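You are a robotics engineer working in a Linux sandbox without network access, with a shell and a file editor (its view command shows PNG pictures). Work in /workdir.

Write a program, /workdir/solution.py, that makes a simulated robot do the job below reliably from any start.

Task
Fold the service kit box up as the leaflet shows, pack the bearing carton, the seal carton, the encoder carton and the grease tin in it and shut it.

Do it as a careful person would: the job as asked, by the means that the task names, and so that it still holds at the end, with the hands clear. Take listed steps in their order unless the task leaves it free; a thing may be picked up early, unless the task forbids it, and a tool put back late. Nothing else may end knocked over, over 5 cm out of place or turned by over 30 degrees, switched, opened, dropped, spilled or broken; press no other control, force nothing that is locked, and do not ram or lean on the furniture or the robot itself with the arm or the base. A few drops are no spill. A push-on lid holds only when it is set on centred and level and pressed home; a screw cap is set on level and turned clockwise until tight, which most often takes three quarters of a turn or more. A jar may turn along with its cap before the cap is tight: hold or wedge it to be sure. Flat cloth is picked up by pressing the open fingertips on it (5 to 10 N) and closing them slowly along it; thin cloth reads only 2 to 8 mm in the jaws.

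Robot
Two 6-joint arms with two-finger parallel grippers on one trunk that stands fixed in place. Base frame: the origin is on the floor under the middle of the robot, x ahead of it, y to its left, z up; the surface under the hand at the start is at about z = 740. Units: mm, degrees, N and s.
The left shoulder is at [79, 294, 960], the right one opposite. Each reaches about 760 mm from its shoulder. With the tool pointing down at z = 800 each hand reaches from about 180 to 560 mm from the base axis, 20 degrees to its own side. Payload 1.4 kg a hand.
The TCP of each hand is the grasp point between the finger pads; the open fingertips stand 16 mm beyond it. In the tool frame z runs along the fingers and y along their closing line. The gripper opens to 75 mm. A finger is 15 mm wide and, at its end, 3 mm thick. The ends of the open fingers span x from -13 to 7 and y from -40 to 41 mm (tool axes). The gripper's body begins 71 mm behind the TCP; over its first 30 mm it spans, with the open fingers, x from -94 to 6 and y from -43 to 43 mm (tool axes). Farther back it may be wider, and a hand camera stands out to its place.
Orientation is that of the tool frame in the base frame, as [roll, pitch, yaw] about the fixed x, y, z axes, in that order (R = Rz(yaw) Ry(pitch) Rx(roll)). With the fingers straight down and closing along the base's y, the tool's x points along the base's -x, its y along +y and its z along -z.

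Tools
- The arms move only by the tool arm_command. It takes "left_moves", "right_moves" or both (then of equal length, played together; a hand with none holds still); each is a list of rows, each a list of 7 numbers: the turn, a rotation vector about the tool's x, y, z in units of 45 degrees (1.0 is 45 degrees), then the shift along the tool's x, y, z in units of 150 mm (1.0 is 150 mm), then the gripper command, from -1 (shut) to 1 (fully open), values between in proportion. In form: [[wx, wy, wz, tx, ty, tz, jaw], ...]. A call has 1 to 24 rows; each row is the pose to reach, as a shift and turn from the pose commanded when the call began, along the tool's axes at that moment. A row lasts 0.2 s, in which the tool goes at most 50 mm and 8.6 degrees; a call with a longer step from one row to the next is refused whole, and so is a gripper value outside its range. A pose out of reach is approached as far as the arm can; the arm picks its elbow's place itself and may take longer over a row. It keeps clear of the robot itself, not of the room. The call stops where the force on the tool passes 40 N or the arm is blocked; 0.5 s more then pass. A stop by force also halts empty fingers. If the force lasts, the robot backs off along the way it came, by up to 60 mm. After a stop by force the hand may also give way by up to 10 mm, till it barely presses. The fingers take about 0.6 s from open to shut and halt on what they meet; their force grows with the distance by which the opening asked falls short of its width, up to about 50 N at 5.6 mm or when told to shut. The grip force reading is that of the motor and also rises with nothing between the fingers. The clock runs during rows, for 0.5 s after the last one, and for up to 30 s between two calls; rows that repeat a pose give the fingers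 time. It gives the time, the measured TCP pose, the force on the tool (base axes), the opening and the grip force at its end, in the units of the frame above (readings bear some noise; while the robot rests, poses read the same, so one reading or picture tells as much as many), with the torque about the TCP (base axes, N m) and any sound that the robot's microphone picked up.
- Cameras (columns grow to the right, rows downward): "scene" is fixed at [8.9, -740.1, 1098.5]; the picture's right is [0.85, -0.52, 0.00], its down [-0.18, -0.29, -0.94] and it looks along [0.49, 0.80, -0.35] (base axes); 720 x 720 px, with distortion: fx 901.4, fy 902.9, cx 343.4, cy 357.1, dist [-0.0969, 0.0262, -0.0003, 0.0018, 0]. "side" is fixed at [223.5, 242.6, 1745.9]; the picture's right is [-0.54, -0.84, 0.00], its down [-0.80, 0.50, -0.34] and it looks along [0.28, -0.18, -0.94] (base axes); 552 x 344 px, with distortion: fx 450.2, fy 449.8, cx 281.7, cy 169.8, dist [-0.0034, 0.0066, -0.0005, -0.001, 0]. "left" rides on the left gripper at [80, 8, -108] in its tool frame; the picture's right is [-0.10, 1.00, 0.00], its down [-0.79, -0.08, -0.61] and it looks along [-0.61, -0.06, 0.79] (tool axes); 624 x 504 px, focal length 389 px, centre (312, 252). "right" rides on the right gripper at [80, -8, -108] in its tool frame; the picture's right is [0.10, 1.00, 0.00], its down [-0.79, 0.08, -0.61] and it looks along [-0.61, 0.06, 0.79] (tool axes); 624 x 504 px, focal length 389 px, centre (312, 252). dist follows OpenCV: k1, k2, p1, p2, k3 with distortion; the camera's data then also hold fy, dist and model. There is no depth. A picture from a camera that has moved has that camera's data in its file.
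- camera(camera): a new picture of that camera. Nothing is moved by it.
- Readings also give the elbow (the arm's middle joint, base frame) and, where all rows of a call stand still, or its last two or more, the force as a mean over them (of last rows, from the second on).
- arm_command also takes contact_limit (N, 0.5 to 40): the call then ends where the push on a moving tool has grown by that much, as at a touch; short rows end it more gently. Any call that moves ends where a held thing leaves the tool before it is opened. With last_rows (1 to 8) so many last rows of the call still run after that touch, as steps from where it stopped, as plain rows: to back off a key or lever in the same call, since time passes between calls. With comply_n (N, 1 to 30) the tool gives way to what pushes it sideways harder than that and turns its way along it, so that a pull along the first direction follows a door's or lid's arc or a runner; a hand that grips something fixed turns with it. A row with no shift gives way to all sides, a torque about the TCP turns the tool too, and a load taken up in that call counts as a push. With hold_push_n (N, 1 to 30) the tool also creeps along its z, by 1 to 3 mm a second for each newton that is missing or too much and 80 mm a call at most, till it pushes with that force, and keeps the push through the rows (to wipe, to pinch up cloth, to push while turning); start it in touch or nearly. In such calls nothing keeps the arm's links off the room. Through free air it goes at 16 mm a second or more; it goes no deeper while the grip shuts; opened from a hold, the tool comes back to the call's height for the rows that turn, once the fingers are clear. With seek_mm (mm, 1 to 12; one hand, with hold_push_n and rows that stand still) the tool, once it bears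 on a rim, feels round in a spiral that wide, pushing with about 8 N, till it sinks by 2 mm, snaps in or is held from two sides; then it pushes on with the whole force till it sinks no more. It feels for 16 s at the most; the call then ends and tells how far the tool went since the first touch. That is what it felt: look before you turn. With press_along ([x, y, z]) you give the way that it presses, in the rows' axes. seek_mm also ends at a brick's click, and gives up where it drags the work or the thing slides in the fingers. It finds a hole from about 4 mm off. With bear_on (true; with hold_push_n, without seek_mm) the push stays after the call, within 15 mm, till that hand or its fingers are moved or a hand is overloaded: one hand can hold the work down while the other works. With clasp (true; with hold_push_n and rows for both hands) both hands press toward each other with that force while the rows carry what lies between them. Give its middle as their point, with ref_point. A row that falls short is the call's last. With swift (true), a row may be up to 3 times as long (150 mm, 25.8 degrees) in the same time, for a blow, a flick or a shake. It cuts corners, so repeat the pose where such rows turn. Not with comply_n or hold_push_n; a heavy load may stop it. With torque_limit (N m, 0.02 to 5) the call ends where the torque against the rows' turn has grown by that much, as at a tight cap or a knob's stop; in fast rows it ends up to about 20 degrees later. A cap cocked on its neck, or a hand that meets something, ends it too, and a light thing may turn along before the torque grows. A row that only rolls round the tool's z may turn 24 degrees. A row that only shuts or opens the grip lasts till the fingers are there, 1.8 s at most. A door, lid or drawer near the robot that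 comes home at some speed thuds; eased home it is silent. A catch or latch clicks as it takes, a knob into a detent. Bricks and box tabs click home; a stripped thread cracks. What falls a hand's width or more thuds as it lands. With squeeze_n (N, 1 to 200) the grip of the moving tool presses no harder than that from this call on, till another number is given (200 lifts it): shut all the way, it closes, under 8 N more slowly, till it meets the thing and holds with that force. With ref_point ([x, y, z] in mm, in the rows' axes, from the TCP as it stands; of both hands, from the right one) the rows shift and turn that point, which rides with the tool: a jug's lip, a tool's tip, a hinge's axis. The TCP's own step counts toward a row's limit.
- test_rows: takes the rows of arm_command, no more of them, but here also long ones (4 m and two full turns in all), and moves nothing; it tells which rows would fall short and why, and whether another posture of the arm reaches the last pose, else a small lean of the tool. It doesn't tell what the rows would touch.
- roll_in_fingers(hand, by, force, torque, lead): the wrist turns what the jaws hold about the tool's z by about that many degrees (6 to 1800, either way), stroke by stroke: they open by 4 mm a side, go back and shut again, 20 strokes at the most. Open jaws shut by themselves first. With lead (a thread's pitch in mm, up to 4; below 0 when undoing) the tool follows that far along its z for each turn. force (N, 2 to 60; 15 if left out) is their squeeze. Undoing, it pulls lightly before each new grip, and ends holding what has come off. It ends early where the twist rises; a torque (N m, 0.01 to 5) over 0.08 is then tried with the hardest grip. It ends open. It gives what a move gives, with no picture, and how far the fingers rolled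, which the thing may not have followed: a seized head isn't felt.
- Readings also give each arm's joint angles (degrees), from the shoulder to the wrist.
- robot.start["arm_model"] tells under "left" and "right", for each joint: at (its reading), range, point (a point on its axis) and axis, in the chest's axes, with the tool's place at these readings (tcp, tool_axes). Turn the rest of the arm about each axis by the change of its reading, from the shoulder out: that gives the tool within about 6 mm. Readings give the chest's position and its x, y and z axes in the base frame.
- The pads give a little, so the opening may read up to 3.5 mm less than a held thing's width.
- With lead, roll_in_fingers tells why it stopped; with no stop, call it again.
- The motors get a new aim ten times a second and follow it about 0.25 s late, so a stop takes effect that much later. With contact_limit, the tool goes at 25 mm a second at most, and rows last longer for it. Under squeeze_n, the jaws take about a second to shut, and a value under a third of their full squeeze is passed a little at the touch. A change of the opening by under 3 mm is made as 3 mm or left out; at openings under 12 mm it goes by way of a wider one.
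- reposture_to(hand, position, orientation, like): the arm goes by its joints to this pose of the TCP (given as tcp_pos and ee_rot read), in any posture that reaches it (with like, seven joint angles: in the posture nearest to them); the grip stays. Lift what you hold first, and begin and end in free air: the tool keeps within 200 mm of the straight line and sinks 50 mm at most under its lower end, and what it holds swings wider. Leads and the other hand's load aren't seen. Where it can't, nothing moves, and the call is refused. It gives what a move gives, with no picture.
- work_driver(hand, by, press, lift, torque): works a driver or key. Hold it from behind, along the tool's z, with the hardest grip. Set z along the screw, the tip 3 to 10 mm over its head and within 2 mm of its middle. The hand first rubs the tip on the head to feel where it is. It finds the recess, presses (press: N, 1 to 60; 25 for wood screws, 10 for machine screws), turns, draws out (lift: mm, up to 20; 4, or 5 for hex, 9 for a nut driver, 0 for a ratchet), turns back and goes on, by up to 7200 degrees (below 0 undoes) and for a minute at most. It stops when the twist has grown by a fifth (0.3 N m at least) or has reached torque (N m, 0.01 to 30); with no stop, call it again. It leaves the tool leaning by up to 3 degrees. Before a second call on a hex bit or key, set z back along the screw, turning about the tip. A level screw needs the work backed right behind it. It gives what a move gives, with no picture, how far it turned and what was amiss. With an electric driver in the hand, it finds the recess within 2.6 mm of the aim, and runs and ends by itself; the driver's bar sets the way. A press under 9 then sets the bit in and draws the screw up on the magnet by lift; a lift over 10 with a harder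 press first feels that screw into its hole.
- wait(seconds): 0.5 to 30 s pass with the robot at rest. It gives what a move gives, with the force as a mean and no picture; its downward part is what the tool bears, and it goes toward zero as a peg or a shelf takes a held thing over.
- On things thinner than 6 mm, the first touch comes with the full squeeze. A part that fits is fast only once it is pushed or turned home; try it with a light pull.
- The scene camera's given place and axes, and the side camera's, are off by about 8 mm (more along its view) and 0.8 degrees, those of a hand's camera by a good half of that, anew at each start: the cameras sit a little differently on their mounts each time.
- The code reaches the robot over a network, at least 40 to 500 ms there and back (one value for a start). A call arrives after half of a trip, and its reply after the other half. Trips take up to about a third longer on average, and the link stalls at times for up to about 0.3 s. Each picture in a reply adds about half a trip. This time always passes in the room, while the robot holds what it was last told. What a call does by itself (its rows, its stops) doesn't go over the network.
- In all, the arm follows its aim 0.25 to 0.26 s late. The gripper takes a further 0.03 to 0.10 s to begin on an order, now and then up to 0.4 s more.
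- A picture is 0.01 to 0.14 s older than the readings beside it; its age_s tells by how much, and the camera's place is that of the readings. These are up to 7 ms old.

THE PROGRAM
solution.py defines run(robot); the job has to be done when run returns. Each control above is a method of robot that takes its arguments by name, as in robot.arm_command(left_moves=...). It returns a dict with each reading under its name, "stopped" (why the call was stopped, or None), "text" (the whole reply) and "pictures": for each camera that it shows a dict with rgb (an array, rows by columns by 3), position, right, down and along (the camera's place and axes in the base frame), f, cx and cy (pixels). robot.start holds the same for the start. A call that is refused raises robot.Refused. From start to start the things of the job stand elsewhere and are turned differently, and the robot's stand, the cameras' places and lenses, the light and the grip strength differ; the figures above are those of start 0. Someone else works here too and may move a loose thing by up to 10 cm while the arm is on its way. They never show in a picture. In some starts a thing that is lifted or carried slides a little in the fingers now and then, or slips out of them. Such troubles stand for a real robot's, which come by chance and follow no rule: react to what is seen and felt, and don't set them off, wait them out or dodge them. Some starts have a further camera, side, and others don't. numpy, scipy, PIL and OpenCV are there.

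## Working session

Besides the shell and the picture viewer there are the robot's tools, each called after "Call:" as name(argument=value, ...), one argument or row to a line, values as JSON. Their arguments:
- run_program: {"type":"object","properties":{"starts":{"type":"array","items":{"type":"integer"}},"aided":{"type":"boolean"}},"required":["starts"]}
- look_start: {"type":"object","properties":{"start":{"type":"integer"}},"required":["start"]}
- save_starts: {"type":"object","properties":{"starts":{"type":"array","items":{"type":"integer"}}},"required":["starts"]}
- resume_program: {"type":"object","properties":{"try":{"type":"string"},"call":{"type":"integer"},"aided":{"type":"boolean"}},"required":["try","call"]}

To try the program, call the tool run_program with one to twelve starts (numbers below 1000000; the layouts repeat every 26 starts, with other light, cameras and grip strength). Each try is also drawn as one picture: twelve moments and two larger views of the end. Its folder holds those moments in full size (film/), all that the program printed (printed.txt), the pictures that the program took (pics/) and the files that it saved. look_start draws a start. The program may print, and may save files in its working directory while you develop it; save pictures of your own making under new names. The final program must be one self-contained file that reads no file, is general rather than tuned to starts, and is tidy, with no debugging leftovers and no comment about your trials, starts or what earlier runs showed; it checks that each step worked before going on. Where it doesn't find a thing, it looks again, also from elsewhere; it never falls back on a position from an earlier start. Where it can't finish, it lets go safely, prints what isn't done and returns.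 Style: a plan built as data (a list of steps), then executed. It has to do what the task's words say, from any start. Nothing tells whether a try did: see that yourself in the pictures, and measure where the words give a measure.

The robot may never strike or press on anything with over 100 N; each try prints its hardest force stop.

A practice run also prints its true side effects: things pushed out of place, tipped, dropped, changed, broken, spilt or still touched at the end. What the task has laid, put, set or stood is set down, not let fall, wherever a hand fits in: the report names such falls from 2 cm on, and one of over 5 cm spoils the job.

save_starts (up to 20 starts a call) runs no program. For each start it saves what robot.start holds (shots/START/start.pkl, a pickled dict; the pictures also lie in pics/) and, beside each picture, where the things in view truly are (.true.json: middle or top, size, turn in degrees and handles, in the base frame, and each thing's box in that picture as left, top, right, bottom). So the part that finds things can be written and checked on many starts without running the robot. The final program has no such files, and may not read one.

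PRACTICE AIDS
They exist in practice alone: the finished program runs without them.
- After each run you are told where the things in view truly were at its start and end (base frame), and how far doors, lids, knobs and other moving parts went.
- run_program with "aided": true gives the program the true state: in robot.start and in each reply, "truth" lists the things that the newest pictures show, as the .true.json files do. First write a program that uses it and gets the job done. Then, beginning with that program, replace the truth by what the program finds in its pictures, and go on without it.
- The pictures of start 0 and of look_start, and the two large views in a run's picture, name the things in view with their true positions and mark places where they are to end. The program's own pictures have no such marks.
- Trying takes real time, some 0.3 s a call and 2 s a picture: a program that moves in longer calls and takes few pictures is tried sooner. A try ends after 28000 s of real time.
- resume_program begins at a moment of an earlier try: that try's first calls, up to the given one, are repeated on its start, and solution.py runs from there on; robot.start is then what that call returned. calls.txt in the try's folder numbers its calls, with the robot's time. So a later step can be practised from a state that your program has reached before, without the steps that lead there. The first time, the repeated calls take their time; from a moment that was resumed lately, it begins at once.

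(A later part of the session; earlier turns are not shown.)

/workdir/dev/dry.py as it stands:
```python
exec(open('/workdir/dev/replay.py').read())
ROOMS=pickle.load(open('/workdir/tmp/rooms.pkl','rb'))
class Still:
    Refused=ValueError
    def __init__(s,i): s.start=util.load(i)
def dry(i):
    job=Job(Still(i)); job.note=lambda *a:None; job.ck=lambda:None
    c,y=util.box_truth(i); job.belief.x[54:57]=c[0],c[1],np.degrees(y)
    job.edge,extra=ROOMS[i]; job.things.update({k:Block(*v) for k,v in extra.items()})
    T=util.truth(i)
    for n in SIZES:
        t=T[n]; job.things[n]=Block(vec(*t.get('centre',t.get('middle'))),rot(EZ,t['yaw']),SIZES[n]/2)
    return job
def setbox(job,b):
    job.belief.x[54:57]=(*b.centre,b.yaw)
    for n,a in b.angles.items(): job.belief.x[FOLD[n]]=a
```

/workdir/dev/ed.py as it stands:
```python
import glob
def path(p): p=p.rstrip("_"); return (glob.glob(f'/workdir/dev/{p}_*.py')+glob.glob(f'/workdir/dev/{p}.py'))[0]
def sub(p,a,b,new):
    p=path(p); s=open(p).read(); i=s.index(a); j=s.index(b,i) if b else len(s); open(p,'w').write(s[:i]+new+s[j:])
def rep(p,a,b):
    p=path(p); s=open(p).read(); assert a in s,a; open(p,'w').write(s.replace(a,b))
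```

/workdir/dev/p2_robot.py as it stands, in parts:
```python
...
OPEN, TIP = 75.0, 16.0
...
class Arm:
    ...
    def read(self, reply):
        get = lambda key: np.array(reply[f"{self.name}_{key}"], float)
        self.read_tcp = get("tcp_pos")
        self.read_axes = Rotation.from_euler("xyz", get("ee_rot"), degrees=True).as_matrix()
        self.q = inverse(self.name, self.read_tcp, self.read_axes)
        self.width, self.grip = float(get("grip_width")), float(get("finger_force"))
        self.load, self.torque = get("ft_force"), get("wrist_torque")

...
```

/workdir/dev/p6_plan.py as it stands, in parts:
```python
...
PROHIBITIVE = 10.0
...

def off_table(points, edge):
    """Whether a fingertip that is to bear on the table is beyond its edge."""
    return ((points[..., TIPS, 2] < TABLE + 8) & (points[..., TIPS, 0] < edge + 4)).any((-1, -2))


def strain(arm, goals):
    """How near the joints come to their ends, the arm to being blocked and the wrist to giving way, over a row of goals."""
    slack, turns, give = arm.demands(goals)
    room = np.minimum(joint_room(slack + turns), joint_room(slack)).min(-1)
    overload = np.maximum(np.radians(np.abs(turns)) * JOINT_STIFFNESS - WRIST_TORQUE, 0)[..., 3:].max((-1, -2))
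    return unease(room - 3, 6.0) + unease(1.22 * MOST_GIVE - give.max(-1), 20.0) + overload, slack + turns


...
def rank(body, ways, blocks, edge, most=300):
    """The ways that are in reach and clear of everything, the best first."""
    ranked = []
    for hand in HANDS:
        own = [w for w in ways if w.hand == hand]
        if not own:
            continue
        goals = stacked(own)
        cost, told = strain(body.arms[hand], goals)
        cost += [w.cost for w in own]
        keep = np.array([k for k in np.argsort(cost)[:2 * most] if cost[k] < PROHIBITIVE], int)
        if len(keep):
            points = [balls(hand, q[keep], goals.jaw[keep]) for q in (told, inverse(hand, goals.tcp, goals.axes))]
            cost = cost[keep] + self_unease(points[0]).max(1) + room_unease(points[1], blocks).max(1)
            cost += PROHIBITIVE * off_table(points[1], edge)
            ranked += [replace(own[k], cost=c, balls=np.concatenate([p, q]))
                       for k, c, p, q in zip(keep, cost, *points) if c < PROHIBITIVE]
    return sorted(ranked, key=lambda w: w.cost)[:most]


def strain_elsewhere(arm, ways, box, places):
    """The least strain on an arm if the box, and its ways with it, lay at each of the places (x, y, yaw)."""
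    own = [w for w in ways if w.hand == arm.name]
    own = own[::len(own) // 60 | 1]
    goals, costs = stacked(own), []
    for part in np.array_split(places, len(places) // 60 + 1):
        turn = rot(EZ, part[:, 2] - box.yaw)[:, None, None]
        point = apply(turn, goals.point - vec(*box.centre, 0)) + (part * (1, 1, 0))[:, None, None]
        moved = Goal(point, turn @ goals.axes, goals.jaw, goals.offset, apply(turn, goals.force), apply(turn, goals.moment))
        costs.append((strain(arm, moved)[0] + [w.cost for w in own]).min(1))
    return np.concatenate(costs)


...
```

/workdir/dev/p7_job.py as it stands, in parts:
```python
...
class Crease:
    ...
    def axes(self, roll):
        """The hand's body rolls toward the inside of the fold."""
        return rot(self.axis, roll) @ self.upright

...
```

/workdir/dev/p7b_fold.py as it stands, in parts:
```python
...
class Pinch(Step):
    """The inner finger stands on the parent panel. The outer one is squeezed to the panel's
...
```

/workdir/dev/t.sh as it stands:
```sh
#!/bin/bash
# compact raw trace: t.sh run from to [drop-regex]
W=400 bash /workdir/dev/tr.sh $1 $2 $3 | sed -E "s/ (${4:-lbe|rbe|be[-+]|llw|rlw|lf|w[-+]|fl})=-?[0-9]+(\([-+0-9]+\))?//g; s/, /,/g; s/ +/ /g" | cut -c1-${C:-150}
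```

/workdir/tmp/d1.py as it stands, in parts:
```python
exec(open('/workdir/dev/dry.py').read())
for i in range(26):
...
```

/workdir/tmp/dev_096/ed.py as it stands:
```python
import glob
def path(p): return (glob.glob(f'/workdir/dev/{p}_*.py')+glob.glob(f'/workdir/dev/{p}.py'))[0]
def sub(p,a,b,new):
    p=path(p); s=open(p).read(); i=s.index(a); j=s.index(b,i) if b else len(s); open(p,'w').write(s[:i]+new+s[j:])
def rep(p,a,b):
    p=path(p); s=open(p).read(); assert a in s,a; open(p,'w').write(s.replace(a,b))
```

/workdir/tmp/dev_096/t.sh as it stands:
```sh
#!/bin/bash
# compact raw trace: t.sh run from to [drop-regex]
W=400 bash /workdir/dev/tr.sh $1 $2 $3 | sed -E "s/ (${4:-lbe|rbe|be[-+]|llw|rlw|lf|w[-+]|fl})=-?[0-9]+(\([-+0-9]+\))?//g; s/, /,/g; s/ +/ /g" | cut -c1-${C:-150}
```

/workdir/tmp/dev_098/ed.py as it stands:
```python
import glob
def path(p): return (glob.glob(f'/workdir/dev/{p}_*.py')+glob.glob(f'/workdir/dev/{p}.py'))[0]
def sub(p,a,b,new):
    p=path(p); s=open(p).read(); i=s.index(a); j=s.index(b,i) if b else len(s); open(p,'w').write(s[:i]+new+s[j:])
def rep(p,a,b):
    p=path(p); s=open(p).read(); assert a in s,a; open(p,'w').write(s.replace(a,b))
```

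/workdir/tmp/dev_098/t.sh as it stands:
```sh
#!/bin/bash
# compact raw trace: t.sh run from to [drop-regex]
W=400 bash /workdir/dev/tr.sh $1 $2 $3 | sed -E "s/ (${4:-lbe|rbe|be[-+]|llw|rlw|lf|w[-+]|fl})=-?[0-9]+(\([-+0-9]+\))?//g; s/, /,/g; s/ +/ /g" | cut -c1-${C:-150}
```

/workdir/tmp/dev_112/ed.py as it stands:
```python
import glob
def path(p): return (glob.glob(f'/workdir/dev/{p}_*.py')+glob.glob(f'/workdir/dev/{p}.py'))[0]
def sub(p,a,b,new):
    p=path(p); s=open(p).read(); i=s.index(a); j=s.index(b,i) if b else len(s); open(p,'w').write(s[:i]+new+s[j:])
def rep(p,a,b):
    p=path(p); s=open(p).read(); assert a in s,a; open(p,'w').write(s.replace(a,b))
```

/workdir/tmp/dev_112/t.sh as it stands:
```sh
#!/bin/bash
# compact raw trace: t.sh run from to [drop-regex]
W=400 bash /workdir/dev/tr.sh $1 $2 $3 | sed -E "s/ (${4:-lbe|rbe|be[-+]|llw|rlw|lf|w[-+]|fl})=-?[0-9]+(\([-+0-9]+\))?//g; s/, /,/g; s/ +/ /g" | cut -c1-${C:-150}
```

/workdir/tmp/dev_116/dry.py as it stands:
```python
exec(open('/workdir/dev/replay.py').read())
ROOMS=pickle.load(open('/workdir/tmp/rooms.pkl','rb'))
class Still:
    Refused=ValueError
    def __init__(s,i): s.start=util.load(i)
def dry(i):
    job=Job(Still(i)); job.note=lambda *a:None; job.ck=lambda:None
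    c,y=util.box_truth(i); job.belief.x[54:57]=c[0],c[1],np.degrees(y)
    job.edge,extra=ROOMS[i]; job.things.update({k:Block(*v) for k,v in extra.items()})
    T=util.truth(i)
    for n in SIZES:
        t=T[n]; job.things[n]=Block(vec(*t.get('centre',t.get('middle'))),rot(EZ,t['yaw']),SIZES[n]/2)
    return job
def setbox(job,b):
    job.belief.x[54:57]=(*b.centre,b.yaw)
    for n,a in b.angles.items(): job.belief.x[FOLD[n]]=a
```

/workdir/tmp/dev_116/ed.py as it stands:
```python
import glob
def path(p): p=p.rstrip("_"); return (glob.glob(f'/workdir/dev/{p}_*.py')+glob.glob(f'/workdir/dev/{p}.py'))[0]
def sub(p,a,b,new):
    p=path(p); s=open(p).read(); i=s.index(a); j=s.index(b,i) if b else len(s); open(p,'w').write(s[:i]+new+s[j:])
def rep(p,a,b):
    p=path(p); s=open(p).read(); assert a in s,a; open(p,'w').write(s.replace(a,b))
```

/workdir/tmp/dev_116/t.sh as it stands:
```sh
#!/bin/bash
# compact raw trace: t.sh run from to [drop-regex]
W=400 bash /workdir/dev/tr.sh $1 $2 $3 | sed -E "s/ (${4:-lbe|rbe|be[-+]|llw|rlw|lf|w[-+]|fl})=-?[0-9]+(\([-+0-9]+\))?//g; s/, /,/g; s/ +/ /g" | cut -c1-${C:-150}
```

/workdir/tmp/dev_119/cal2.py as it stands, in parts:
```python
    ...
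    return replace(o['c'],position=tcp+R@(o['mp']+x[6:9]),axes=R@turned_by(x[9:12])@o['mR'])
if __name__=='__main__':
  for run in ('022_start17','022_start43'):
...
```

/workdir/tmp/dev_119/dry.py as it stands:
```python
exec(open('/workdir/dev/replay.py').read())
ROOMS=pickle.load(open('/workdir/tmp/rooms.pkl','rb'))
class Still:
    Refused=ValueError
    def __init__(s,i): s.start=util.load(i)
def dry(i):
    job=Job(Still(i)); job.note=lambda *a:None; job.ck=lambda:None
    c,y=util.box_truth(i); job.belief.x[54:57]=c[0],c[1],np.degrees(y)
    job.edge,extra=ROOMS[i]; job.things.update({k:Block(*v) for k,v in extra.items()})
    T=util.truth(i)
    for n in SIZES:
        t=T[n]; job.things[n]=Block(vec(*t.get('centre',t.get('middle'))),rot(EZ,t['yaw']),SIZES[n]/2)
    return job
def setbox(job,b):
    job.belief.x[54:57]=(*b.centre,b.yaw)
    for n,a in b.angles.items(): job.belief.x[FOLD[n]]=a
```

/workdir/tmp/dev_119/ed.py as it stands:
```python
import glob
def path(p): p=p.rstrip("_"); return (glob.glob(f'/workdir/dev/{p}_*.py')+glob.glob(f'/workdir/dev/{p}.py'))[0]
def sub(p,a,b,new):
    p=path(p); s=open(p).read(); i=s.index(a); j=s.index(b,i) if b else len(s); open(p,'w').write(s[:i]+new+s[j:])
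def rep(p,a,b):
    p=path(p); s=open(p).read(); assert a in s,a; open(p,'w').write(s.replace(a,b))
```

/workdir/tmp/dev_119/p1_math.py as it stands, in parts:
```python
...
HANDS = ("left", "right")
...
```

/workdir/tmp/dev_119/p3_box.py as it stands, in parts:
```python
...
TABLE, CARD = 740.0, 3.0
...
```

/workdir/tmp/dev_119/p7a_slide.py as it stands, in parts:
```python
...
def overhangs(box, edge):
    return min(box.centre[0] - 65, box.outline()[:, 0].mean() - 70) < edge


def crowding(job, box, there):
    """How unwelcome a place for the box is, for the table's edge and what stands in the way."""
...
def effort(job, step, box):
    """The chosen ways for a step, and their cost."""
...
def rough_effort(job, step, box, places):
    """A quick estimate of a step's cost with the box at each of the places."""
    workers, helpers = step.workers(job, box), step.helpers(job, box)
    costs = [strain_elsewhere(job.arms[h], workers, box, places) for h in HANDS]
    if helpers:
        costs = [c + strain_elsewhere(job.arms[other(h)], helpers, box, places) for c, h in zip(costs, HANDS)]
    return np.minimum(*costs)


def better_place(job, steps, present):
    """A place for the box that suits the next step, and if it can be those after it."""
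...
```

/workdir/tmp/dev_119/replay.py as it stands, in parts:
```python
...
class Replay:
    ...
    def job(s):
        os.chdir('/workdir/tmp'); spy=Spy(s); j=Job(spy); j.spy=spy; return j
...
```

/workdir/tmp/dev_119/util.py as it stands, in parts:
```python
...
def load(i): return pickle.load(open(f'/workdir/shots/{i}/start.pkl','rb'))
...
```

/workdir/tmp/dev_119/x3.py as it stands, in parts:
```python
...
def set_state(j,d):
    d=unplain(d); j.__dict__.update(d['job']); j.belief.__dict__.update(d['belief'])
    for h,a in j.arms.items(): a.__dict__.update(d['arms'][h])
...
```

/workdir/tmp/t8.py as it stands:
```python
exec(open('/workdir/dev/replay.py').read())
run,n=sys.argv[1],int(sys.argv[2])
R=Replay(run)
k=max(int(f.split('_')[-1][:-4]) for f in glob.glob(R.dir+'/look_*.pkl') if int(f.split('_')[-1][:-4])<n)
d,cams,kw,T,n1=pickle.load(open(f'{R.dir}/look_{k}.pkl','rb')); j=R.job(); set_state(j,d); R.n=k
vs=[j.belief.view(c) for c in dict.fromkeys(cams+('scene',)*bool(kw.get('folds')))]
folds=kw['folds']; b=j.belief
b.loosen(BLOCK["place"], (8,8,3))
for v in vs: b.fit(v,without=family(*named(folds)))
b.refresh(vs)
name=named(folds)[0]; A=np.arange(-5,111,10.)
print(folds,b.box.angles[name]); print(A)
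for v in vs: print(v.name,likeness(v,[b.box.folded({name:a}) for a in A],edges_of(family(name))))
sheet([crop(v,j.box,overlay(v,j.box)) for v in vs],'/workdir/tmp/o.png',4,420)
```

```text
truly, at the start (base frame, mm): service kit box middle [410.0, -35.0, 741.0], turned -154.0 degrees; bearing carton middle [491.0, -432.0, 748.0], turned -66.0 degrees; service kit box inside top [411.0, -36.0, 743.0], turned -154.0 degrees; seal carton middle [299.0, -423.0, 748.0], turned 83.0 degrees; encoder carton middle [438.0, 250.0, 749.0], turned -35.0 degrees; grease tin middle [317.0, 313.0, 749.0], turned -168.0 degrees; service kit box inner wall middle [338.0, 117.0, 741.0], turned to -0.0 degrees (shut 90.0, open 0.0); service kit box wall top middle [351.0, 90.0, 741.0], turned to -0.0 degrees (shut 90.0, open 0.0); service kit box front wall middle [364.0, 63.0, 741.0], turned to -0.0 degrees (shut 90.0, open 0.0); service kit box right front ear middle [258.0, 11.0, 741.0], turned to -0.0 degrees (shut 90.0, open 0.0); service kit box left front ear middle [470.0, 113.0, 741.0], turned to -0.0 degrees (shut 90.0, open 0.0); service kit box right back ear middle [351.0, -183.0, 741.0], turned to 0.0 degrees (shut 90.0, open 0.0); service kit box right side middle [304.0, -86.0, 741.0], turned to 0.0 degrees (shut 90.0, open 0.0); service kit box right lid wing middle [406.0, -275.0, 741.0], turned to 0.0 degrees (shut 90.0, open 0.0); service kit box left side middle [517.0, 17.0, 741.0], turned to 0.0 degrees (shut 90.0, open 0.0); service kit box back wall middle [457.0, -132.0, 741.0], turned to -0.0 degrees (shut 90.0, open 0.0)
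truly, at the end (base frame, mm): service kit box middle [443.0, 42.0, 741.0], turned 164.0 degrees; bearing carton middle [488.0, 61.0, 751.0], turned 72.0 degrees; service kit box inside top [442.0, 40.0, 743.0], turned 164.0 degrees; seal carton middle [411.0, 78.0, 751.0], turned -106.0 degrees; encoder carton middle [469.0, -2.0, 752.0], turned -105.0 degrees; grease tin middle [390.0, 21.0, 752.0], turned 161.0 degrees; service kit box wall top middle [464.0, 117.0, 795.0], turned to 81.2 degrees (shut 90.0, open 0.0); service kit box front wall middle [465.0, 121.0, 768.0], turned to 89.5 degrees (shut 90.0, open 0.0); service kit box inner wall middle [463.0, 114.0, 769.0], turned to 98.0 degrees (shut 90.0, open 0.0); service kit box lid flap middle [462.0, 109.0, 767.0], turned to 85.6 degrees (shut 90.0, open 0.0); service kit box right side middle [355.0, 67.0, 768.0], turned to 89.7 degrees (shut 90.0, open 0.0); service kit box right lid wing middle [357.0, 61.0, 771.0], turned to 88.1 degrees (shut 90.0, open 0.0); service kit box lid middle [441.0, 35.0, 792.0], turned to 94.2 degrees (shut 90.0, open 0.0); service kit box back wall middle [421.0, -38.0, 768.0], turned to 87.8 degrees (shut 90.0, open 0.0); service kit box right back ear middle [362.0, -17.0, 768.0], turned to 89.5 degrees (shut 90.0, open 0.0); service kit box left back ear middle [482.0, -50.0, 768.0], turned to 90.6 degrees (shut 90.0, open 0.0)
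truly, parts that move: service kit box inner wall turns from 90 (shut) to 0 (open) degrees: -0 at the start, -0.4 to 127.6 on the way, 98 at the end; service kit box wall top turns from 90 (shut) to 0 (open) degrees: -0 at the start, -1.1 to 85.7 on the way, 81.2 at the end; service kit box front wall turns from 90 (shut) to 0 (open) degrees: -0 at the start, -0.2 to 90.6 on the way, 89.5 at the end; service kit box right front ear turns from 90 (shut) to 0 (open) degrees: -0 at the start, -52.3 to 156.8 on the way, 89.6 at the end; service kit box left front ear turns from 90 (shut) to 0 (open) degrees: -0 at the start, -41.6 to 156.6 on the way, 89.6 at the end; service kit box right back ear turns from 90 (shut) to 0 (open) degrees: 0 at the start, -52.3 to 155.9 on the way, 89.5 at the end; service kit box right side turns from 90 (shut) to 0 (open) degrees: 0 at the start, 0 to 154 on the way, 89.7 at the end; service kit box right lid wing turns from 90 (shut) to 0 (open) degrees: 0 at the start, 0 to 162 on the way, 88.1 at the end
fold wing+: stopped in row 9 (right hand): the force on the tool passed its limit at 48 N (the readings are from after the stop); the commanded pose is now the measured one

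start 7: the program ran to its end; ended at 1859 s after 1046 calls; force stops 1, the hardest at 52 N; side effects: none; picture: runs/121_start7/film.png
truly, at the start (base frame, mm): service kit box middle [390.0, -52.0, 741.0], turned 167.0 degrees; bearing carton middle [421.0, -436.0, 748.0], turned 13.0 degrees; service kit box inside top [390.0, -53.0, 743.0], turned 167.0 degrees; seal carton middle [554.0, -277.0, 748.0], turned -106.0 degrees; encoder carton middle [367.0, 255.0, 749.0], turned 65.0 degrees; grease tin middle [455.0, 322.0, 749.0], turned -138.0 degrees; service kit box right front ear middle [299.0, 80.0, 741.0], turned to -0.0 degrees (shut 90.0, open 0.0); service kit box right back ear middle [251.0, -130.0, 741.0], turned to 0.0 degrees (shut 90.0, open 0.0); service kit box back wall middle [366.0, -157.0, 741.0], turned to -0.0 degrees (shut 90.0, open 0.0); service kit box wall top middle [421.0, 83.0, 741.0], turned to -0.0 degrees (shut 90.0, open 0.0); service kit box inner wall middle [428.0, 112.0, 741.0], turned to -0.0 degrees (shut 90.0, open 0.0); service kit box front wall middle [415.0, 54.0, 741.0], turned to -0.0 degrees (shut 90.0, open 0.0); service kit box right side middle [275.0, -25.0, 741.0], turned to -0.0 degrees (shut 90.0, open 0.0); service kit box right lid wing middle [237.0, -237.0, 741.0], turned to 0.0 degrees (shut 90.0, open 0.0); service kit box lid middle [343.0, -258.0, 741.0], turned to 0.0 degrees (shut 90.0, open 0.0); service kit box left back ear middle [481.0, -183.0, 741.0], turned to 0.0 degrees (shut 90.0, open 0.0)
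truly, at the end (base frame, mm): service kit box middle [484.0, -37.0, 741.0], turned 166.0 degrees; bearing carton middle [529.0, -16.0, 751.0], turned 164.0 degrees; service kit box inside top [484.0, -39.0, 743.0], turned 166.0 degrees; seal carton middle [450.0, -1.0, 751.0], turned -104.0 degrees; encoder carton middle [514.0, -78.0, 752.0], turned -15.0 degrees; grease tin middle [429.0, -60.0, 752.0], turned -156.0 degrees; service kit box right back ear middle [405.0, -98.0, 768.0], turned to 89.5 degrees (shut 90.0, open 0.0); service kit box back wall middle [464.0, -117.0, 768.0], turned to 87.8 degrees (shut 90.0, open 0.0); service kit box left back ear middle [526.0, -128.0, 768.0], turned to 90.0 degrees (shut 90.0, open 0.0); service kit box lid middle [482.0, -44.0, 792.0], turned to 94.1 degrees (shut 90.0, open 0.0); service kit box right lid wing middle [398.0, -20.0, 771.0], turned to 88.6 degrees (shut 90.0, open 0.0); service kit box wall top middle [503.0, 39.0, 796.0], turned to 72.2 degrees (shut 90.0, open 0.0); service kit box right side middle [395.0, -15.0, 768.0], turned to 90.0 degrees (shut 90.0, open 0.0); service kit box front wall middle [504.0, 42.0, 768.0], turned to 89.8 degrees (shut 90.0, open 0.0); service kit box inner wall middle [502.0, 35.0, 770.0], turned to 106.7 degrees (shut 90.0, open 0.0); service kit box lid flap middle [501.0, 31.0, 767.0], turned to 85.7 degrees (shut 90.0, open 0.0)
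truly, parts that move: service kit box right front ear turns from 90 (shut) to 0 (open) degrees: -0 at the start, -35 to 156.8 on the way, 89.6 at the end; service kit box right back ear turns from 90 (shut) to 0 (open) degrees: 0 at the start, -34.9 to 156.7 on the way, 89.5 at the end; service kit box back wall turns from 90 (shut) to 0 (open) degrees: -0 at the start, -1.5 to 90.5 on the way, 87.8 at the end; service kit box wall top turns from 90 (shut) to 0 (open) degrees: -0 at the start, -1.7 to 80.3 on the way, 72.2 at the end; service kit box inner wall turns from 90 (shut) to 0 (open) degrees: -0 at the start, -0.1 to 122.9 on the way, 106.7 at the end; service kit box front wall turns from 90 (shut) to 0 (open) degrees: -0 at the start, -0.2 to 93.1 on the way, 89.8 at the end; service kit box right side turns from 90 (shut) to 0 (open) degrees: -0 at the start, -0 to 149.2 on the way, 90 at the end; service kit box right lid wing turns from 90 (shut) to 0 (open) degrees: 0 at the start, 0 to 160.1 on the way, 88.6 at the end
fold wing+: stopped in row 9 (right hand): the force on the tool passed its limit at 52 N (the readings are from after the stop); the commanded pose is now the measured one
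pack grease tin: the left arm was stopped on its way

start 15: the program ran to its end; ended at 1674 s after 830 calls; force stops 2, the hardest at 42 N; side effects: sk box flap is still touched; picture: runs/121_start15/film.png
truly, at the start (base frame, mm): service kit box middle [498.0, 43.0, 741.0], turned -1.0 degrees; bearing carton middle [551.0, -224.0, 748.0], turned 60.0 degrees; service kit box inside top [498.0, 44.0, 743.0], turned -1.0 degrees; seal carton middle [456.0, -417.0, 748.0], turned 165.0 degrees; encoder carton middle [402.0, 362.0, 749.0], turned -109.0 degrees; grease tin middle [523.0, 475.0, 749.0], turned -97.0 degrees; service kit box left front ear middle [378.0, -62.0, 741.0], turned to -0.0 degrees (shut 90.0, open 0.0); service kit box left lid wing middle [395.0, 260.0, 741.0], turned to 0.0 degrees (shut 90.0, open 0.0); service kit box left side middle [380.0, 45.0, 741.0], turned to 0.0 degrees (shut 90.0, open 0.0); service kit box left back ear middle [382.0, 153.0, 741.0], turned to 0.0 degrees (shut 90.0, open 0.0); service kit box wall top middle [495.0, -95.0, 741.0], turned to -0.0 degrees (shut 90.0, open 0.0); service kit box front wall middle [496.0, -66.0, 741.0], turned to -0.0 degrees (shut 90.0, open 0.0); service kit box inner wall middle [494.0, -125.0, 741.0], turned to -0.0 degrees (shut 90.0, open 0.0); service kit box lid middle [503.0, 254.0, 741.0], turned to -0.0 degrees (shut 90.0, open 0.0); service kit box back wall middle [500.0, 151.0, 741.0], turned to -0.0 degrees (shut 90.0, open 0.0); service kit box lid flap middle [505.0, 352.0, 741.0], turned to 0.0 degrees (shut 90.0, open 0.0)
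truly, at the end (base frame, mm): service kit box middle [376.0, 250.0, 69.0], turned -59.0 degrees; bearing carton middle [551.0, -224.0, 748.0], turned 60.0 degrees; service kit box inside top [374.0, 249.0, 68.0], turned -59.0 degrees; seal carton middle [456.0, -417.0, 748.0], turned 165.0 degrees; encoder carton middle [379.0, 403.0, 749.0], turned -147.0 degrees; grease tin middle [523.0, 475.0, 749.0], turned -97.0 degrees
truly, parts that move: service kit box left front ear turns from 90 (shut) to 0 (open) degrees: -0 at the start, -34.8 to 156.4 on the way, 89.6 at the end; service kit box left lid wing turns from 90 (shut) to 0 (open) degrees: 0 at the start, -0.7 to 0.5 on the way, -0.7 at the end; service kit box left side turns from 90 (shut) to 0 (open) degrees: 0 at the start, 0 to 149 on the way, 89.7 at the end; service kit box left back ear turns from 90 (shut) to 0 (open) degrees: 0 at the start, -34.7 to 155.6 on the way, 87.6 at the end; service kit box wall top turns from 90 (shut) to 0 (open) degrees: -0 at the start, -1.4 to 85.7 on the way, 79 at the end; service kit box front wall turns from 90 (shut) to 0 (open) degrees: -0 at the start, -0.2 to 91 on the way, 89.6 at the end; service kit box inner wall turns from 90 (shut) to 0 (open) degrees: -0 at the start, -0.1 to 124.1 on the way, 100.1 at the end; service kit box lid turns from 90 (shut) to 0 (open) degrees: -0 at the start, -0.2 to 0.8 on the way, 0 at the end
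pinch wing-: it is out of reach
fold wing-: the box is not where it was
fold wing-: it is out of reach
fold wing-: it is out of reach
fold wing-: it is out of reach
fold wing-: it is out of reach

start 13: the program ran to its end; ended at 1669 s after 722 calls; force stops 1, the hardest at 40 N; side effects: none; picture: runs/121_start13/film.png
truly, at the start (base frame, mm): service kit box middle [534.0, 48.0, 741.0], turned 25.0 degrees; bearing carton middle [588.0, -228.0, 748.0], turned -158.0 degrees; service kit box inside top [533.0, 50.0, 743.0], turned 25.0 degrees; seal carton middle [730.0, -265.0, 748.0], turned -167.0 degrees; encoder carton middle [463.0, 500.0, 749.0], turned -108.0 degrees; grease tin middle [372.0, 420.0, 749.0], turned -127.0 degrees; service kit box left lid wing middle [347.0, 199.0, 741.0], turned to 0.0 degrees (shut 90.0, open 0.0); service kit box left back ear middle [382.0, 97.0, 741.0], turned to 0.0 degrees (shut 90.0, open 0.0); service kit box lid middle [446.0, 241.0, 741.0], turned to 0.0 degrees (shut 90.0, open 0.0); service kit box lid flap middle [405.0, 330.0, 741.0], turned to 0.0 degrees (shut 90.0, open 0.0); service kit box back wall middle [489.0, 147.0, 741.0], turned to -0.0 degrees (shut 90.0, open 0.0); service kit box left side middle [426.0, -1.0, 741.0], turned to 0.0 degrees (shut 90.0, open 0.0); service kit box right lid wing middle [542.0, 288.0, 741.0], turned to 0.0 degrees (shut 90.0, open 0.0); service kit box right back ear middle [596.0, 195.0, 741.0], turned to 0.0 degrees (shut 90.0, open 0.0); service kit box right side middle [641.0, 97.0, 741.0], turned to 0.0 degrees (shut 90.0, open 0.0); service kit box left front ear middle [471.0, -99.0, 741.0], turned to -0.0 degrees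 (shut 90.0, open 0.0)
truly, at the end (base frame, mm): service kit box middle [376.0, -12.0, 742.0], turned 23.0 degrees; bearing carton middle [590.0, -242.0, 748.0], turned -150.0 degrees; service kit box inside top [375.0, -11.0, 743.0], turned 23.0 degrees; seal carton middle [730.0, -265.0, 748.0], turned -167.0 degrees; encoder carton middle [463.0, 500.0, 749.0], turned -108.0 degrees; grease tin middle [319.0, 438.0, 749.0], turned -166.0 degrees; service kit box right lid wing middle [372.0, 219.0, 762.0], turned to 91.4 degrees (shut 90.0, open 0.0); service kit box lid flap middle [255.0, 273.0, 742.0], turned to 0.7 degrees (shut 90.0, open 0.0); service kit box lid middle [293.0, 182.0, 741.0], turned to 0.0 degrees (shut 90.0, open 0.0); service kit box left front ear middle [349.0, -109.0, 769.0], turned to 89.6 degrees (shut 90.0, open 0.0); service kit box wall top middle [407.0, -85.0, 795.0], turned to 78.8 degrees (shut 90.0, open 0.0); service kit box front wall middle [408.0, -88.0, 768.0], turned to 89.6 degrees (shut 90.0, open 0.0); service kit box right back ear middle [402.0, 88.0, 769.0], turned to 83.0 degrees (shut 90.0, open 0.0); service kit box inner wall middle [405.0, -81.0, 770.0], turned to 100.3 degrees (shut 90.0, open 0.0); service kit box left lid wing middle [193.0, 143.0, 742.0], turned to 0.1 degrees (shut 90.0, open 0.0); service kit box back wall middle [334.0, 87.0, 742.0], turned to -0.0 degrees (shut 90.0, open 0.0)
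truly, parts that move: service kit box left lid wing turns from 90 (shut) to 0 (open) degrees: 0 at the start, 0 to 0.2 on the way, 0.1 at the end; service kit box left back ear turns from 90 (shut) to 0 (open) degrees: 0 at the start, -67.8 to 156 on the way, 88 at the end; service kit box lid turns from 90 (shut) to 0 (open) degrees: 0 at the start, -0.3 to 1.8 on the way, 0 at the end; service kit box lid flap turns from 90 (shut) to 0 (open) degrees: 0 at the start, 0 to 0.7 on the way, 0.7 at the end; service kit box back wall turns from 90 (shut) to 0 (open) degrees: -0 at the start, -2.3 to 0.9 on the way, -0 at the end; service kit box left side turns from 90 (shut) to 0 (open) degrees: 0 at the start, 0 to 158.8 on the way, 88.7 at the end; service kit box right lid wing turns from 90 (shut) to 0 (open) degrees: 0 at the start, 0 to 165.6 on the way, 91.4 at the end; service kit box right back ear turns from 90 (shut) to 0 (open) degrees: 0 at the start, -13.3 to 144.1 on the way, 83 at the end
pinch wing-: it is out of reach
pinch wing-: it is out of reach
pinch wing-: it is out of reach
pinch wing-: it is out of reach
pinch wing-: it is out of reach
pinch wing-: it is out of reach
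```

```bash
cd /workdir; cp -r dev tmp/dev_121; for s in 21 25 15 13; do echo "== $s"; grep -m1 survey runs/121_start$s/trace.txt | sed 's/\[(.*)\] \[/[/' | cut -c1-210; grep "awkward\|TROUBLE" runs/121_start$s/trace.txt | cut -c1-90 | uniq -f1 | head -14; done; bash dev/br.sh 121_start19 | cut -c1-250
```

```text
== 21
16 survey box 482,-145,-8 d(-6,6,0.4)  edge 342.0 [('l', [869.0, -67.0]), ('e', [-10.0, 9.0]), ('g', [-10.0, 5.0]), ('s', [-6.0, 5.0]), ('b', [-6.0, 7.0])] {'left': [0.8, 0.2, 1.0, 2.3, 0.5, -1.7, 9.2, 1.1, -0.
123 awkward pinch side- 20.0 to [ 455. -160.] 45.0
236 awkward pinch side+ 20.0 to [455.  80.] 45.0
427 awkward twist front ear+ 20.0 to [ 430. -120.] 0.0
481 awkward twist back ear+ 20.0 to [430.  80.] 15.0
550 awkward roll inner 20.0 to [430. -80.] 0.0
613 awkward pinch wing+ 20.0 to [480. -80.] 45.0
701 TROUBLE pinch wing- Trouble('it is out of reach')
== 25
16 survey box 439,-30,0 d(-18,-2,0.1)  edge 282.0 [('l', [774.0, -38.0]), ('e', [-21.0, -1.0]), ('g', [-22.0, -0.0]), ('s', [-16.0, -2.0]), ('b', [-15.0, -2.0])] {'left': [0.6, -0.5, 1.6, 2.1, -0.2, -2.3, 0.2, 
104 awkward pinch side- 20.0 to [405. -40.] -30.0
359 awkward twist front ear- 20.0 to [ 380. -160.] 15.0
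410 awkward twist back ear- 5.5 to [355.   0.] -30.0
443 awkward twist back ear+ 20.0 to [355.   0.] 0.0
568 awkward pinch wing+ 4.2 to [430. -40.] 30.0
656 TROUBLE pinch wing- Trouble('it is out of reach')
== 15
16 survey box 495,43,-1 d(-3,0,0.0)  edge 346.0 [('l', [884.0, 124.0]), ('e', [-5.0, 1.0]), ('g', [-7.0, 1.0]), ('s', [-2.0, -0.0]), ('b', [-2.0, -1.0])] {'left': [0.2, -0.6, 0.5, 1.4, 0.3, 1.2, 5.8, 0.1, -2.9,
121 awkward pinch side- 20.0 to [430.  40.] -45.0
203 awkward fold side- 1.6 to [430. -40.] -45.0
378 awkward twist front ear- 20.0 to [430.   0.] 15.0
410 awkward twist front ear+ 20.0 to [430. -40.] -15.0
460 awkward twist back ear+ 20.0 to [430.  80.] 15.0
550 awkward roll inner 20.0 to [430. -40.] 15.0
565 awkward roll inner 8.0 to [430.   0.] 0.0
632 awkward pinch wing+ 20.0 to [480.   0.] 45.0
717 TROUBLE pinch wing- Trouble('it is out of reach')
729 awkward fold wing- 20.0 to [455.   0.] 15.0
762 awkward fold wing- 30.0 to [455.   0.] 15.0
766 TROUBLE fold wing- Trouble('the box is not where it was')
778 awkward fold wing- 30.0 to [505.   0.] 15.0
778 TROUBLE fold wing- Trouble('it is out of reach')
== 13
16 survey box 522,46,25 d(-12,-2,-0.4)  edge 288.0 [('l', [824.0, 133.0]), ('e', [-15.0, -5.0]), ('g', [-13.0, -3.0]), ('s', [-15.0, -6.0]), ('b', [-11.0, -5.0])] {'left': [0.6, -1.2, 1.4, -0.1, 3.1, -3.1, -1.6
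84 awkward pinch top 20.0 to [ 355. -160.] -15.0
293 awkward twist front ear- 20.0 to [ 380. -160.] 15.0
344 awkward twist back ear- 6.1 to [405.  80.] -15.0
375 awkward twist back ear+ 6.6 to [380.  80.] 0.0
426 awkward curl top 5.2 to [380.   0.] 15.0
646 TROUBLE pinch wing- Trouble('it is out of reach')
18 pinch top  (R,(-16,1,15),40,1.2) -> -0(+8) @404,-70,6 to=-0(+8) in=10(-10) t=94
34 pinch top  (R,(-16,1,15),40,1.2) -> -1(+15) @404,-70,6 to=-1(+15) in=19(-19) t=124
51 pinch side-  (R,(-28,-1,42),40,1.7) -> 13(-3) {67 TROUBLE pinch side- Trouble('it is out of reach')} 13 {79 TROUBLE pinch side- Trouble('it is out of reach')} 13 {91 TROUBLE pinch side- Trouble('it is out of reach')} 13 {103 TROUBLE pinch side- Tr
```

```bash
cd /workdir; cat > tmp/d2.py <<'EOF'
exec(open('/workdir/dev/dry.py').read())
def at_ck(run,n):
    R=Replay(run); k=max(int(f.split('_')[-1][:-4]) for f in glob.glob(R.dir+'/ck_*.pkl') if int(f.split('_')[-1][:-4])<=n)
    j=R.job(); j.note=print; set_state(j,pickle.load(open(f'{R.dir}/ck_{k}.pkl','rb'))[0]); return j
def why(job,step):
    box=job.box
    places = np.array(list(product(range(330, 570, 25), range(-200, 201, 40), np.arange(-75, 76, 15) + 180 * round(box.yaw / 180))), float)
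    boxes = [replace(box, centre=p[:2], yaw=p[2]) for p in places]
    rough=rough_effort(job,step,box,places); out=[]
    for k in np.argsort(rough):
        if rough[k]>8: break
        if overhangs(boxes[k],job.edge): continue
        c=effort(job,step,boxes[k])[0]
        if c<10: out.append((round(c,1),places[k].tolist(),round(rough[k],1),round(float(crowding(job,box,boxes[k])),1)))
    print(box.centre,box.yaw,job.edge,{n[0]:t.centre[:2].round().tolist() for n,t in job.things.items()})
    for o in sorted(out)[:12]: print('  ',o)
    print(len(out))
if __name__=='__main__':
    for run,n in (('121_start21',701),('121_start25',656),('121_start15',717),('121_start13',646)):
        why(at_ck(run,n),Pinch('wing-',35,30))
EOF
time python3 tmp/d2.py
```

```text
Still running in the background as job /tmp/bash_jobs.1000/44381f147989 (pid 20000).
```

```bash
cat /tmp/bash_jobs.1000/44381f147989/stdout; ps aux | grep d2.py | head -3
```

```text
agent    20155  0.0  0.0   4320  2680 ?        S    16:01   0:00 grep d2.py
```

```bash
kill -- -$(cat /tmp/bash_jobs.1000/44381f147989/pid); cd /workdir; cat > tmp/e2.py <<'EOF'
from ed import *
sub('p6','def off_table(points, edge):','def strain(arm, goals):','''def off_table(goals, edge):
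    """Whether a fingertip that is to bear on the table is beyond its edge."""
    tips = [goals.tcp + TIP * goals.axes[..., 2] + (side * goals.jaw)[..., None] * goals.axes[..., 1] for side in (-0.5, 0.5)]
    return np.any([(tip[..., 2] < TABLE + 6) & (tip[..., 0] < edge + 7) for tip in tips], (0, -1))


''')
rep('p6','''            cost += PROHIBITIVE * off_table(points[1], edge)
''','')
rep('p6','''        cost += [w.cost for w in own]
        keep''','''        cost += [w.cost for w in own] + PROHIBITIVE * off_table(goals, edge)
        keep''')
rep('p6','def strain_elsewhere(arm, ways, box, places):','def strain_elsewhere(arm, ways, box, places, edge):')
rep('p6','(strain(arm, moved)[0] + [w.cost for w in own]).min(1)','(strain(arm, moved)[0] + [w.cost for w in own] + PROHIBITIVE * off_table(moved, edge)).min(1)')
rep('p7a','workers, box, places) for h in HANDS]','workers, box, places, job.edge) for h in HANDS]')
rep('p7a','helpers, box, places) for c, h','helpers, box, places, job.edge) for c, h')
EOF
cd dev; PYTHONPATH=. python3 ../tmp/e2.py; cd ..; python3 - <<'EOF'
import re
s=open('/workdir/tmp/d2.py').read()
s=s.replace("if rough[k]>8: break","if rough[k]>8 or len(out)>9: break").replace("        if overhangs(boxes[k],job.edge): continue\n","        if overhangs(boxes[k],job.edge) or crowding(job,box,boxes[k])>=10: continue\n")
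s=s.replace("print(len(out))","print(len(out),(rough<8).sum(),flush=True); b=better_place(job,[step],20); print('better',b and (b.centre,b.yaw),flush=True)")
open('/workdir/tmp/d2.py','w').write(s)
EOF
time timeout 500 python3 tmp/d2.py
```

```text
[478.8 -87.7] 45.50925013452321 342.0 {'l': [869.0, -67.0], 'e': [706.0, 350.0], 'g': [408.0, 258.0], 's': [425.0, -431.0], 'b': [502.0, -473.0]}
   (np.float64(1.3), [555.0, -40.0, 15.0], np.float64(1.2), 3.0)
   (np.float64(1.4), [430.0, 160.0, -15.0], np.float64(1.2), 3.0)
   (np.float64(1.4), [430.0, 200.0, -15.0], np.float64(1.2), 3.0)
   (np.float64(1.4), [555.0, -120.0, 15.0], np.float64(1.3), 0.0)
   (np.float64(1.4), [555.0, -80.0, 15.0], np.float64(1.1), 0.0)
   (np.float64(1.4), [555.0, 0.0, 15.0], np.float64(1.2), 3.0)
   (np.float64(1.6), [430.0, 120.0, -15.0], np.float64(1.4), 3.0)
   (np.float64(1.6), [455.0, 200.0, -15.0], np.float64(1.3), 3.0)
   (np.float64(1.8), [430.0, 120.0, -30.0], np.float64(1.4), 3.0)
   (np.float64(1.9), [430.0, 160.0, -30.0], np.float64(1.4), 3.0)
10 189
better (array([505., -80.]), np.float64(0.0))
[428.8 -48.6] 31.120414904395535 282.0 {'l': [774.0, -38.0], 'e': [582.0, 351.0], 'g': [444.0, 455.0], 's': [595.0, -321.0], 'b': [369.0, -451.0]}
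   (np.float64(0.8), [555.0, 160.0, 60.0], np.float64(0.3), 0.0)
   (np.float64(0.8), [555.0, 200.0, 60.0], np.float64(0.3), 0.0)
   (np.float64(0.9), [530.0, 200.0, 75.0], np.float64(0.4), 0.0)
   (np.float64(0.9), [555.0, 200.0, 75.0], np.float64(0.4), 0.0)
   (np.float64(1.0), [355.0, 160.0, -30.0], np.float64(0.8), 6.0)
   (np.float64(1.0), [530.0, 160.0, 75.0], np.float64(0.5), 0.0)
   (np.float64(1.0), [555.0, 160.0, 75.0], np.float64(0.5), 0.0)
   (np.float64(1.2), [530.0, 120.0, 75.0], np.float64(0.6), 0.0)
   (np.float64(1.2), [555.0, 120.0, 75.0], np.float64(0.6), 0.0)
   (np.float64(1.4), [355.0, 200.0, -30.0], np.float64(0.6), 6.0)
10 327
better (array([505.,  40.]), np.float64(15.0))
[481.5  -3.2] 45.57446957289488 346.0 {'l': [884.0, 124.0], 'e': [397.0, 363.0], 'g': [516.0, 476.0], 's': [454.0, -417.0], 'b': [549.0, -225.0]}
   (np.float64(1.4), [555.0, 0.0, 15.0], np.float64(1.3), 0.0)
   (np.float64(1.5), [430.0, 160.0, -15.0], np.float64(1.3), 6.0)
   (np.float64(1.5), [430.0, 200.0, -15.0], np.float64(1.3), 6.0)
   (np.float64(1.5), [555.0, -40.0, 15.0], np.float64(1.3), 0.0)
   (np.float64(1.6), [555.0, -80.0, 15.0], np.float64(1.4), 0.0)
   (np.float64(1.6), [555.0, 40.0, 15.0], np.float64(1.4), 0.0)
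   (np.float64(1.7), [455.0, 160.0, -15.0], np.float64(1.5), 6.0)
   (np.float64(1.7), [455.0, 200.0, -15.0], np.float64(1.4), 6.0)
   (np.float64(1.9), [430.0, 120.0, -15.0], np.float64(1.4), 3.0)
   (np.float64(2.2), [430.0, 120.0, -30.0], np.float64(1.5), 3.0)
10 183
better (array([505., -80.]), np.float64(0.0))
[371.  -15.6] 23.054981204724857 288.0 {'l': [824.0, 133.0], 'e': [448.0, 495.0], 'g': [359.0, 417.0], 's': [715.0, -271.0], 'b': [577.0, -233.0]}
   (np.float64(0.9), [555.0, 40.0, 30.0], np.float64(0.7), 0.0)
   (np.float64(1.0), [530.0, -40.0, 30.0], np.float64(0.7), 0.0)
   (np.float64(1.0), [530.0, 0.0, 30.0], np.float64(0.7), 0.0)
   (np.float64(1.0), [530.0, 40.0, 30.0], np.float64(0.6), 0.0)
   (np.float64(1.0), [555.0, -40.0, 30.0], np.float64(0.7), 0.0)
   (np.float64(1.0), [555.0, 0.0, 30.0], np.float64(0.6), 0.0)
   (np.float64(1.0), [555.0, 160.0, 75.0], np.float64(0.5), 0.0)
   (np.float64(1.1), [555.0, -80.0, 30.0], np.float64(0.7), 0.0)
   (np.float64(1.3), [555.0, 120.0, 75.0], np.float64(0.6), 0.0)
   (np.float64(1.5), [555.0, -160.0, 75.0], np.float64(0.7), 3.0)
10 299
better (array([505., -80.]), np.float64(15.0))
real	2m1.828s
user	1m52.518s
sys	0m6.133s
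```

```bash
cd /workdir; python3 tmp/t8.py 121_start15 729; C=200 bash dev/t.sh 121_start15 717 780 'lbe|rbe|be[-+]|lfe|rfe|fe[-+]|ls|rs|s[-+]|wt|fw|iw|fr|to|in'
```

```text
{'wing-': (-5, 110)} -0.06716098542541987
[ -5.   5.  15.  25.  35.  45.  55.  65.  75.  85.  95. 105.]
scene [25.8 25.8 25.8 25.8 25.8 26.7 25.9 22.6 21.5 22.  22.4 23.2]
side [17.4 17.7 17.8 17.8 17.7 17.5 17.  17.  15.4 12.4 11.6 10.9]
left [284.7 288.8 289.4 289.6 288.3 290.5 277.9 258.  236.6 211.3 182.7 153.5]
717 TROUBLE pinch wing- Trouble('it is out of reach')
727 look ssl w- [[1,0,0]] [(339,0),(507,0),(53,2)] box 481,-6,45 d(-5,-2,0.1) w-=0(+37) w+=93(-4) fl=67(+3) 
727 CHECKPOINT 727
727 CHECKPOINT 727
727 CHECKPOINT 727
729 awkward fold wing- 20.0 to [455. 0.] 15.0
729 slide left side- (35,1,15) 0.1
731 look l [[1,2,-1]] [(67,0)] box 482,-8,45 d(-4,-4,-0.1) w-=0(+37) w+=93(-4) fl=67(+3) 
740 look ls [[0,2,0]] [(57,1),(263,19)] box 456,-1,15 d(-3,-1,0.4) w-=0(+37) w+=93(-4) fl=67(+3) 
740 == fold wing- [('left',(205,1,30),0.5)]
742 look l [[1,0,0]] [(203,0)] box 456,-1,15 d(-3,-1,0.3) w-=0(+37) w+=93(-4) fl=67(+3) 
749 stand out (47,-1) in (-28,-2) ph1 w74 S0 [-1,0,10] 27mm 5° | [0,0,0] lf=67 rlw=93 @459,0,15
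750 at w62.2 out (39,-4) in (-25,-4) ph0 w64 S0 [0,-3,11] 47mm 10° | [-1,0,0] lf=67 rlw=93 @453,1,16
751 at w55.4 out (53,-10) in (-1,-25) ph15 w56 S0 [-6,0,3] 13mm 2° | [-1,0,1] lf=67 rlw=76 @333,2,9
752 at w45.9 out (35,-1) in (-4,-22) ph28 w45 S0 [-3,-2,5] 28mm 6° | [0,0,0] lf=67 rlw=40 @332,3,9
753 at w34.2 out (21,1) in (-5,-20) ph40 w33 S0 [-10,-2,6] 44mm 10° | [0,0,0] lf=67 rlw=6 @331,3,8
754 at w25.2 out (11,-1) in (-9,-18) ph40 w26 S0 [-8,-1,3] 53mm 12° | [0,0,0] lf=67 @332,3,8
755 at w19.9 out (4,-4) in (-11,-17) ph39 w20 S0 [-9,-2,4] 51mm 12° | [0,1,0] lf=67 @333,3,8
756 at w19.9 out (4,-4) in (-11,-17) ph39 w20 S0 [-9,0,5] 51mm 12° | [0,0,0] lf=67 @333,3,8
757 ! heard: thud
760 look l w- [[107,-307,0]] [(0,0),(0,0),(0,0)] box 213,218,60 d(-162,-31,-61.0) w-=-1(+38) w+=1(+87) fl=67(+3) 
762 awkward fold wing- 30.0 to [455. 0.] 15.0
762 slide left side+ (0,-1,-10) 2.8
766 look l [[-76,-63,-1]] [(0,0),(0,0),(0,0)] box 203,254,108 d(-172,5,-13.3) w-=-1(+39) w+=1(+87) fl=67(+3) 
766 TROUBLE fold wing- Trouble('the box is not where it was')
776 look ssr w- [[-65,-73,0]] [(0,0),(0,0),(0,0)] box 203,253,87 d(-172,4,-33.9) w-=-1(+38) w+=1(+87) fl=67(+3) 
776 CHECKPOINT 776
776 CHECKPOINT 776
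778 awkward fold wing- 30.0 to [505. 0.] 15.0
778 TROUBLE fold wing- Trouble('it is out of reach')
```

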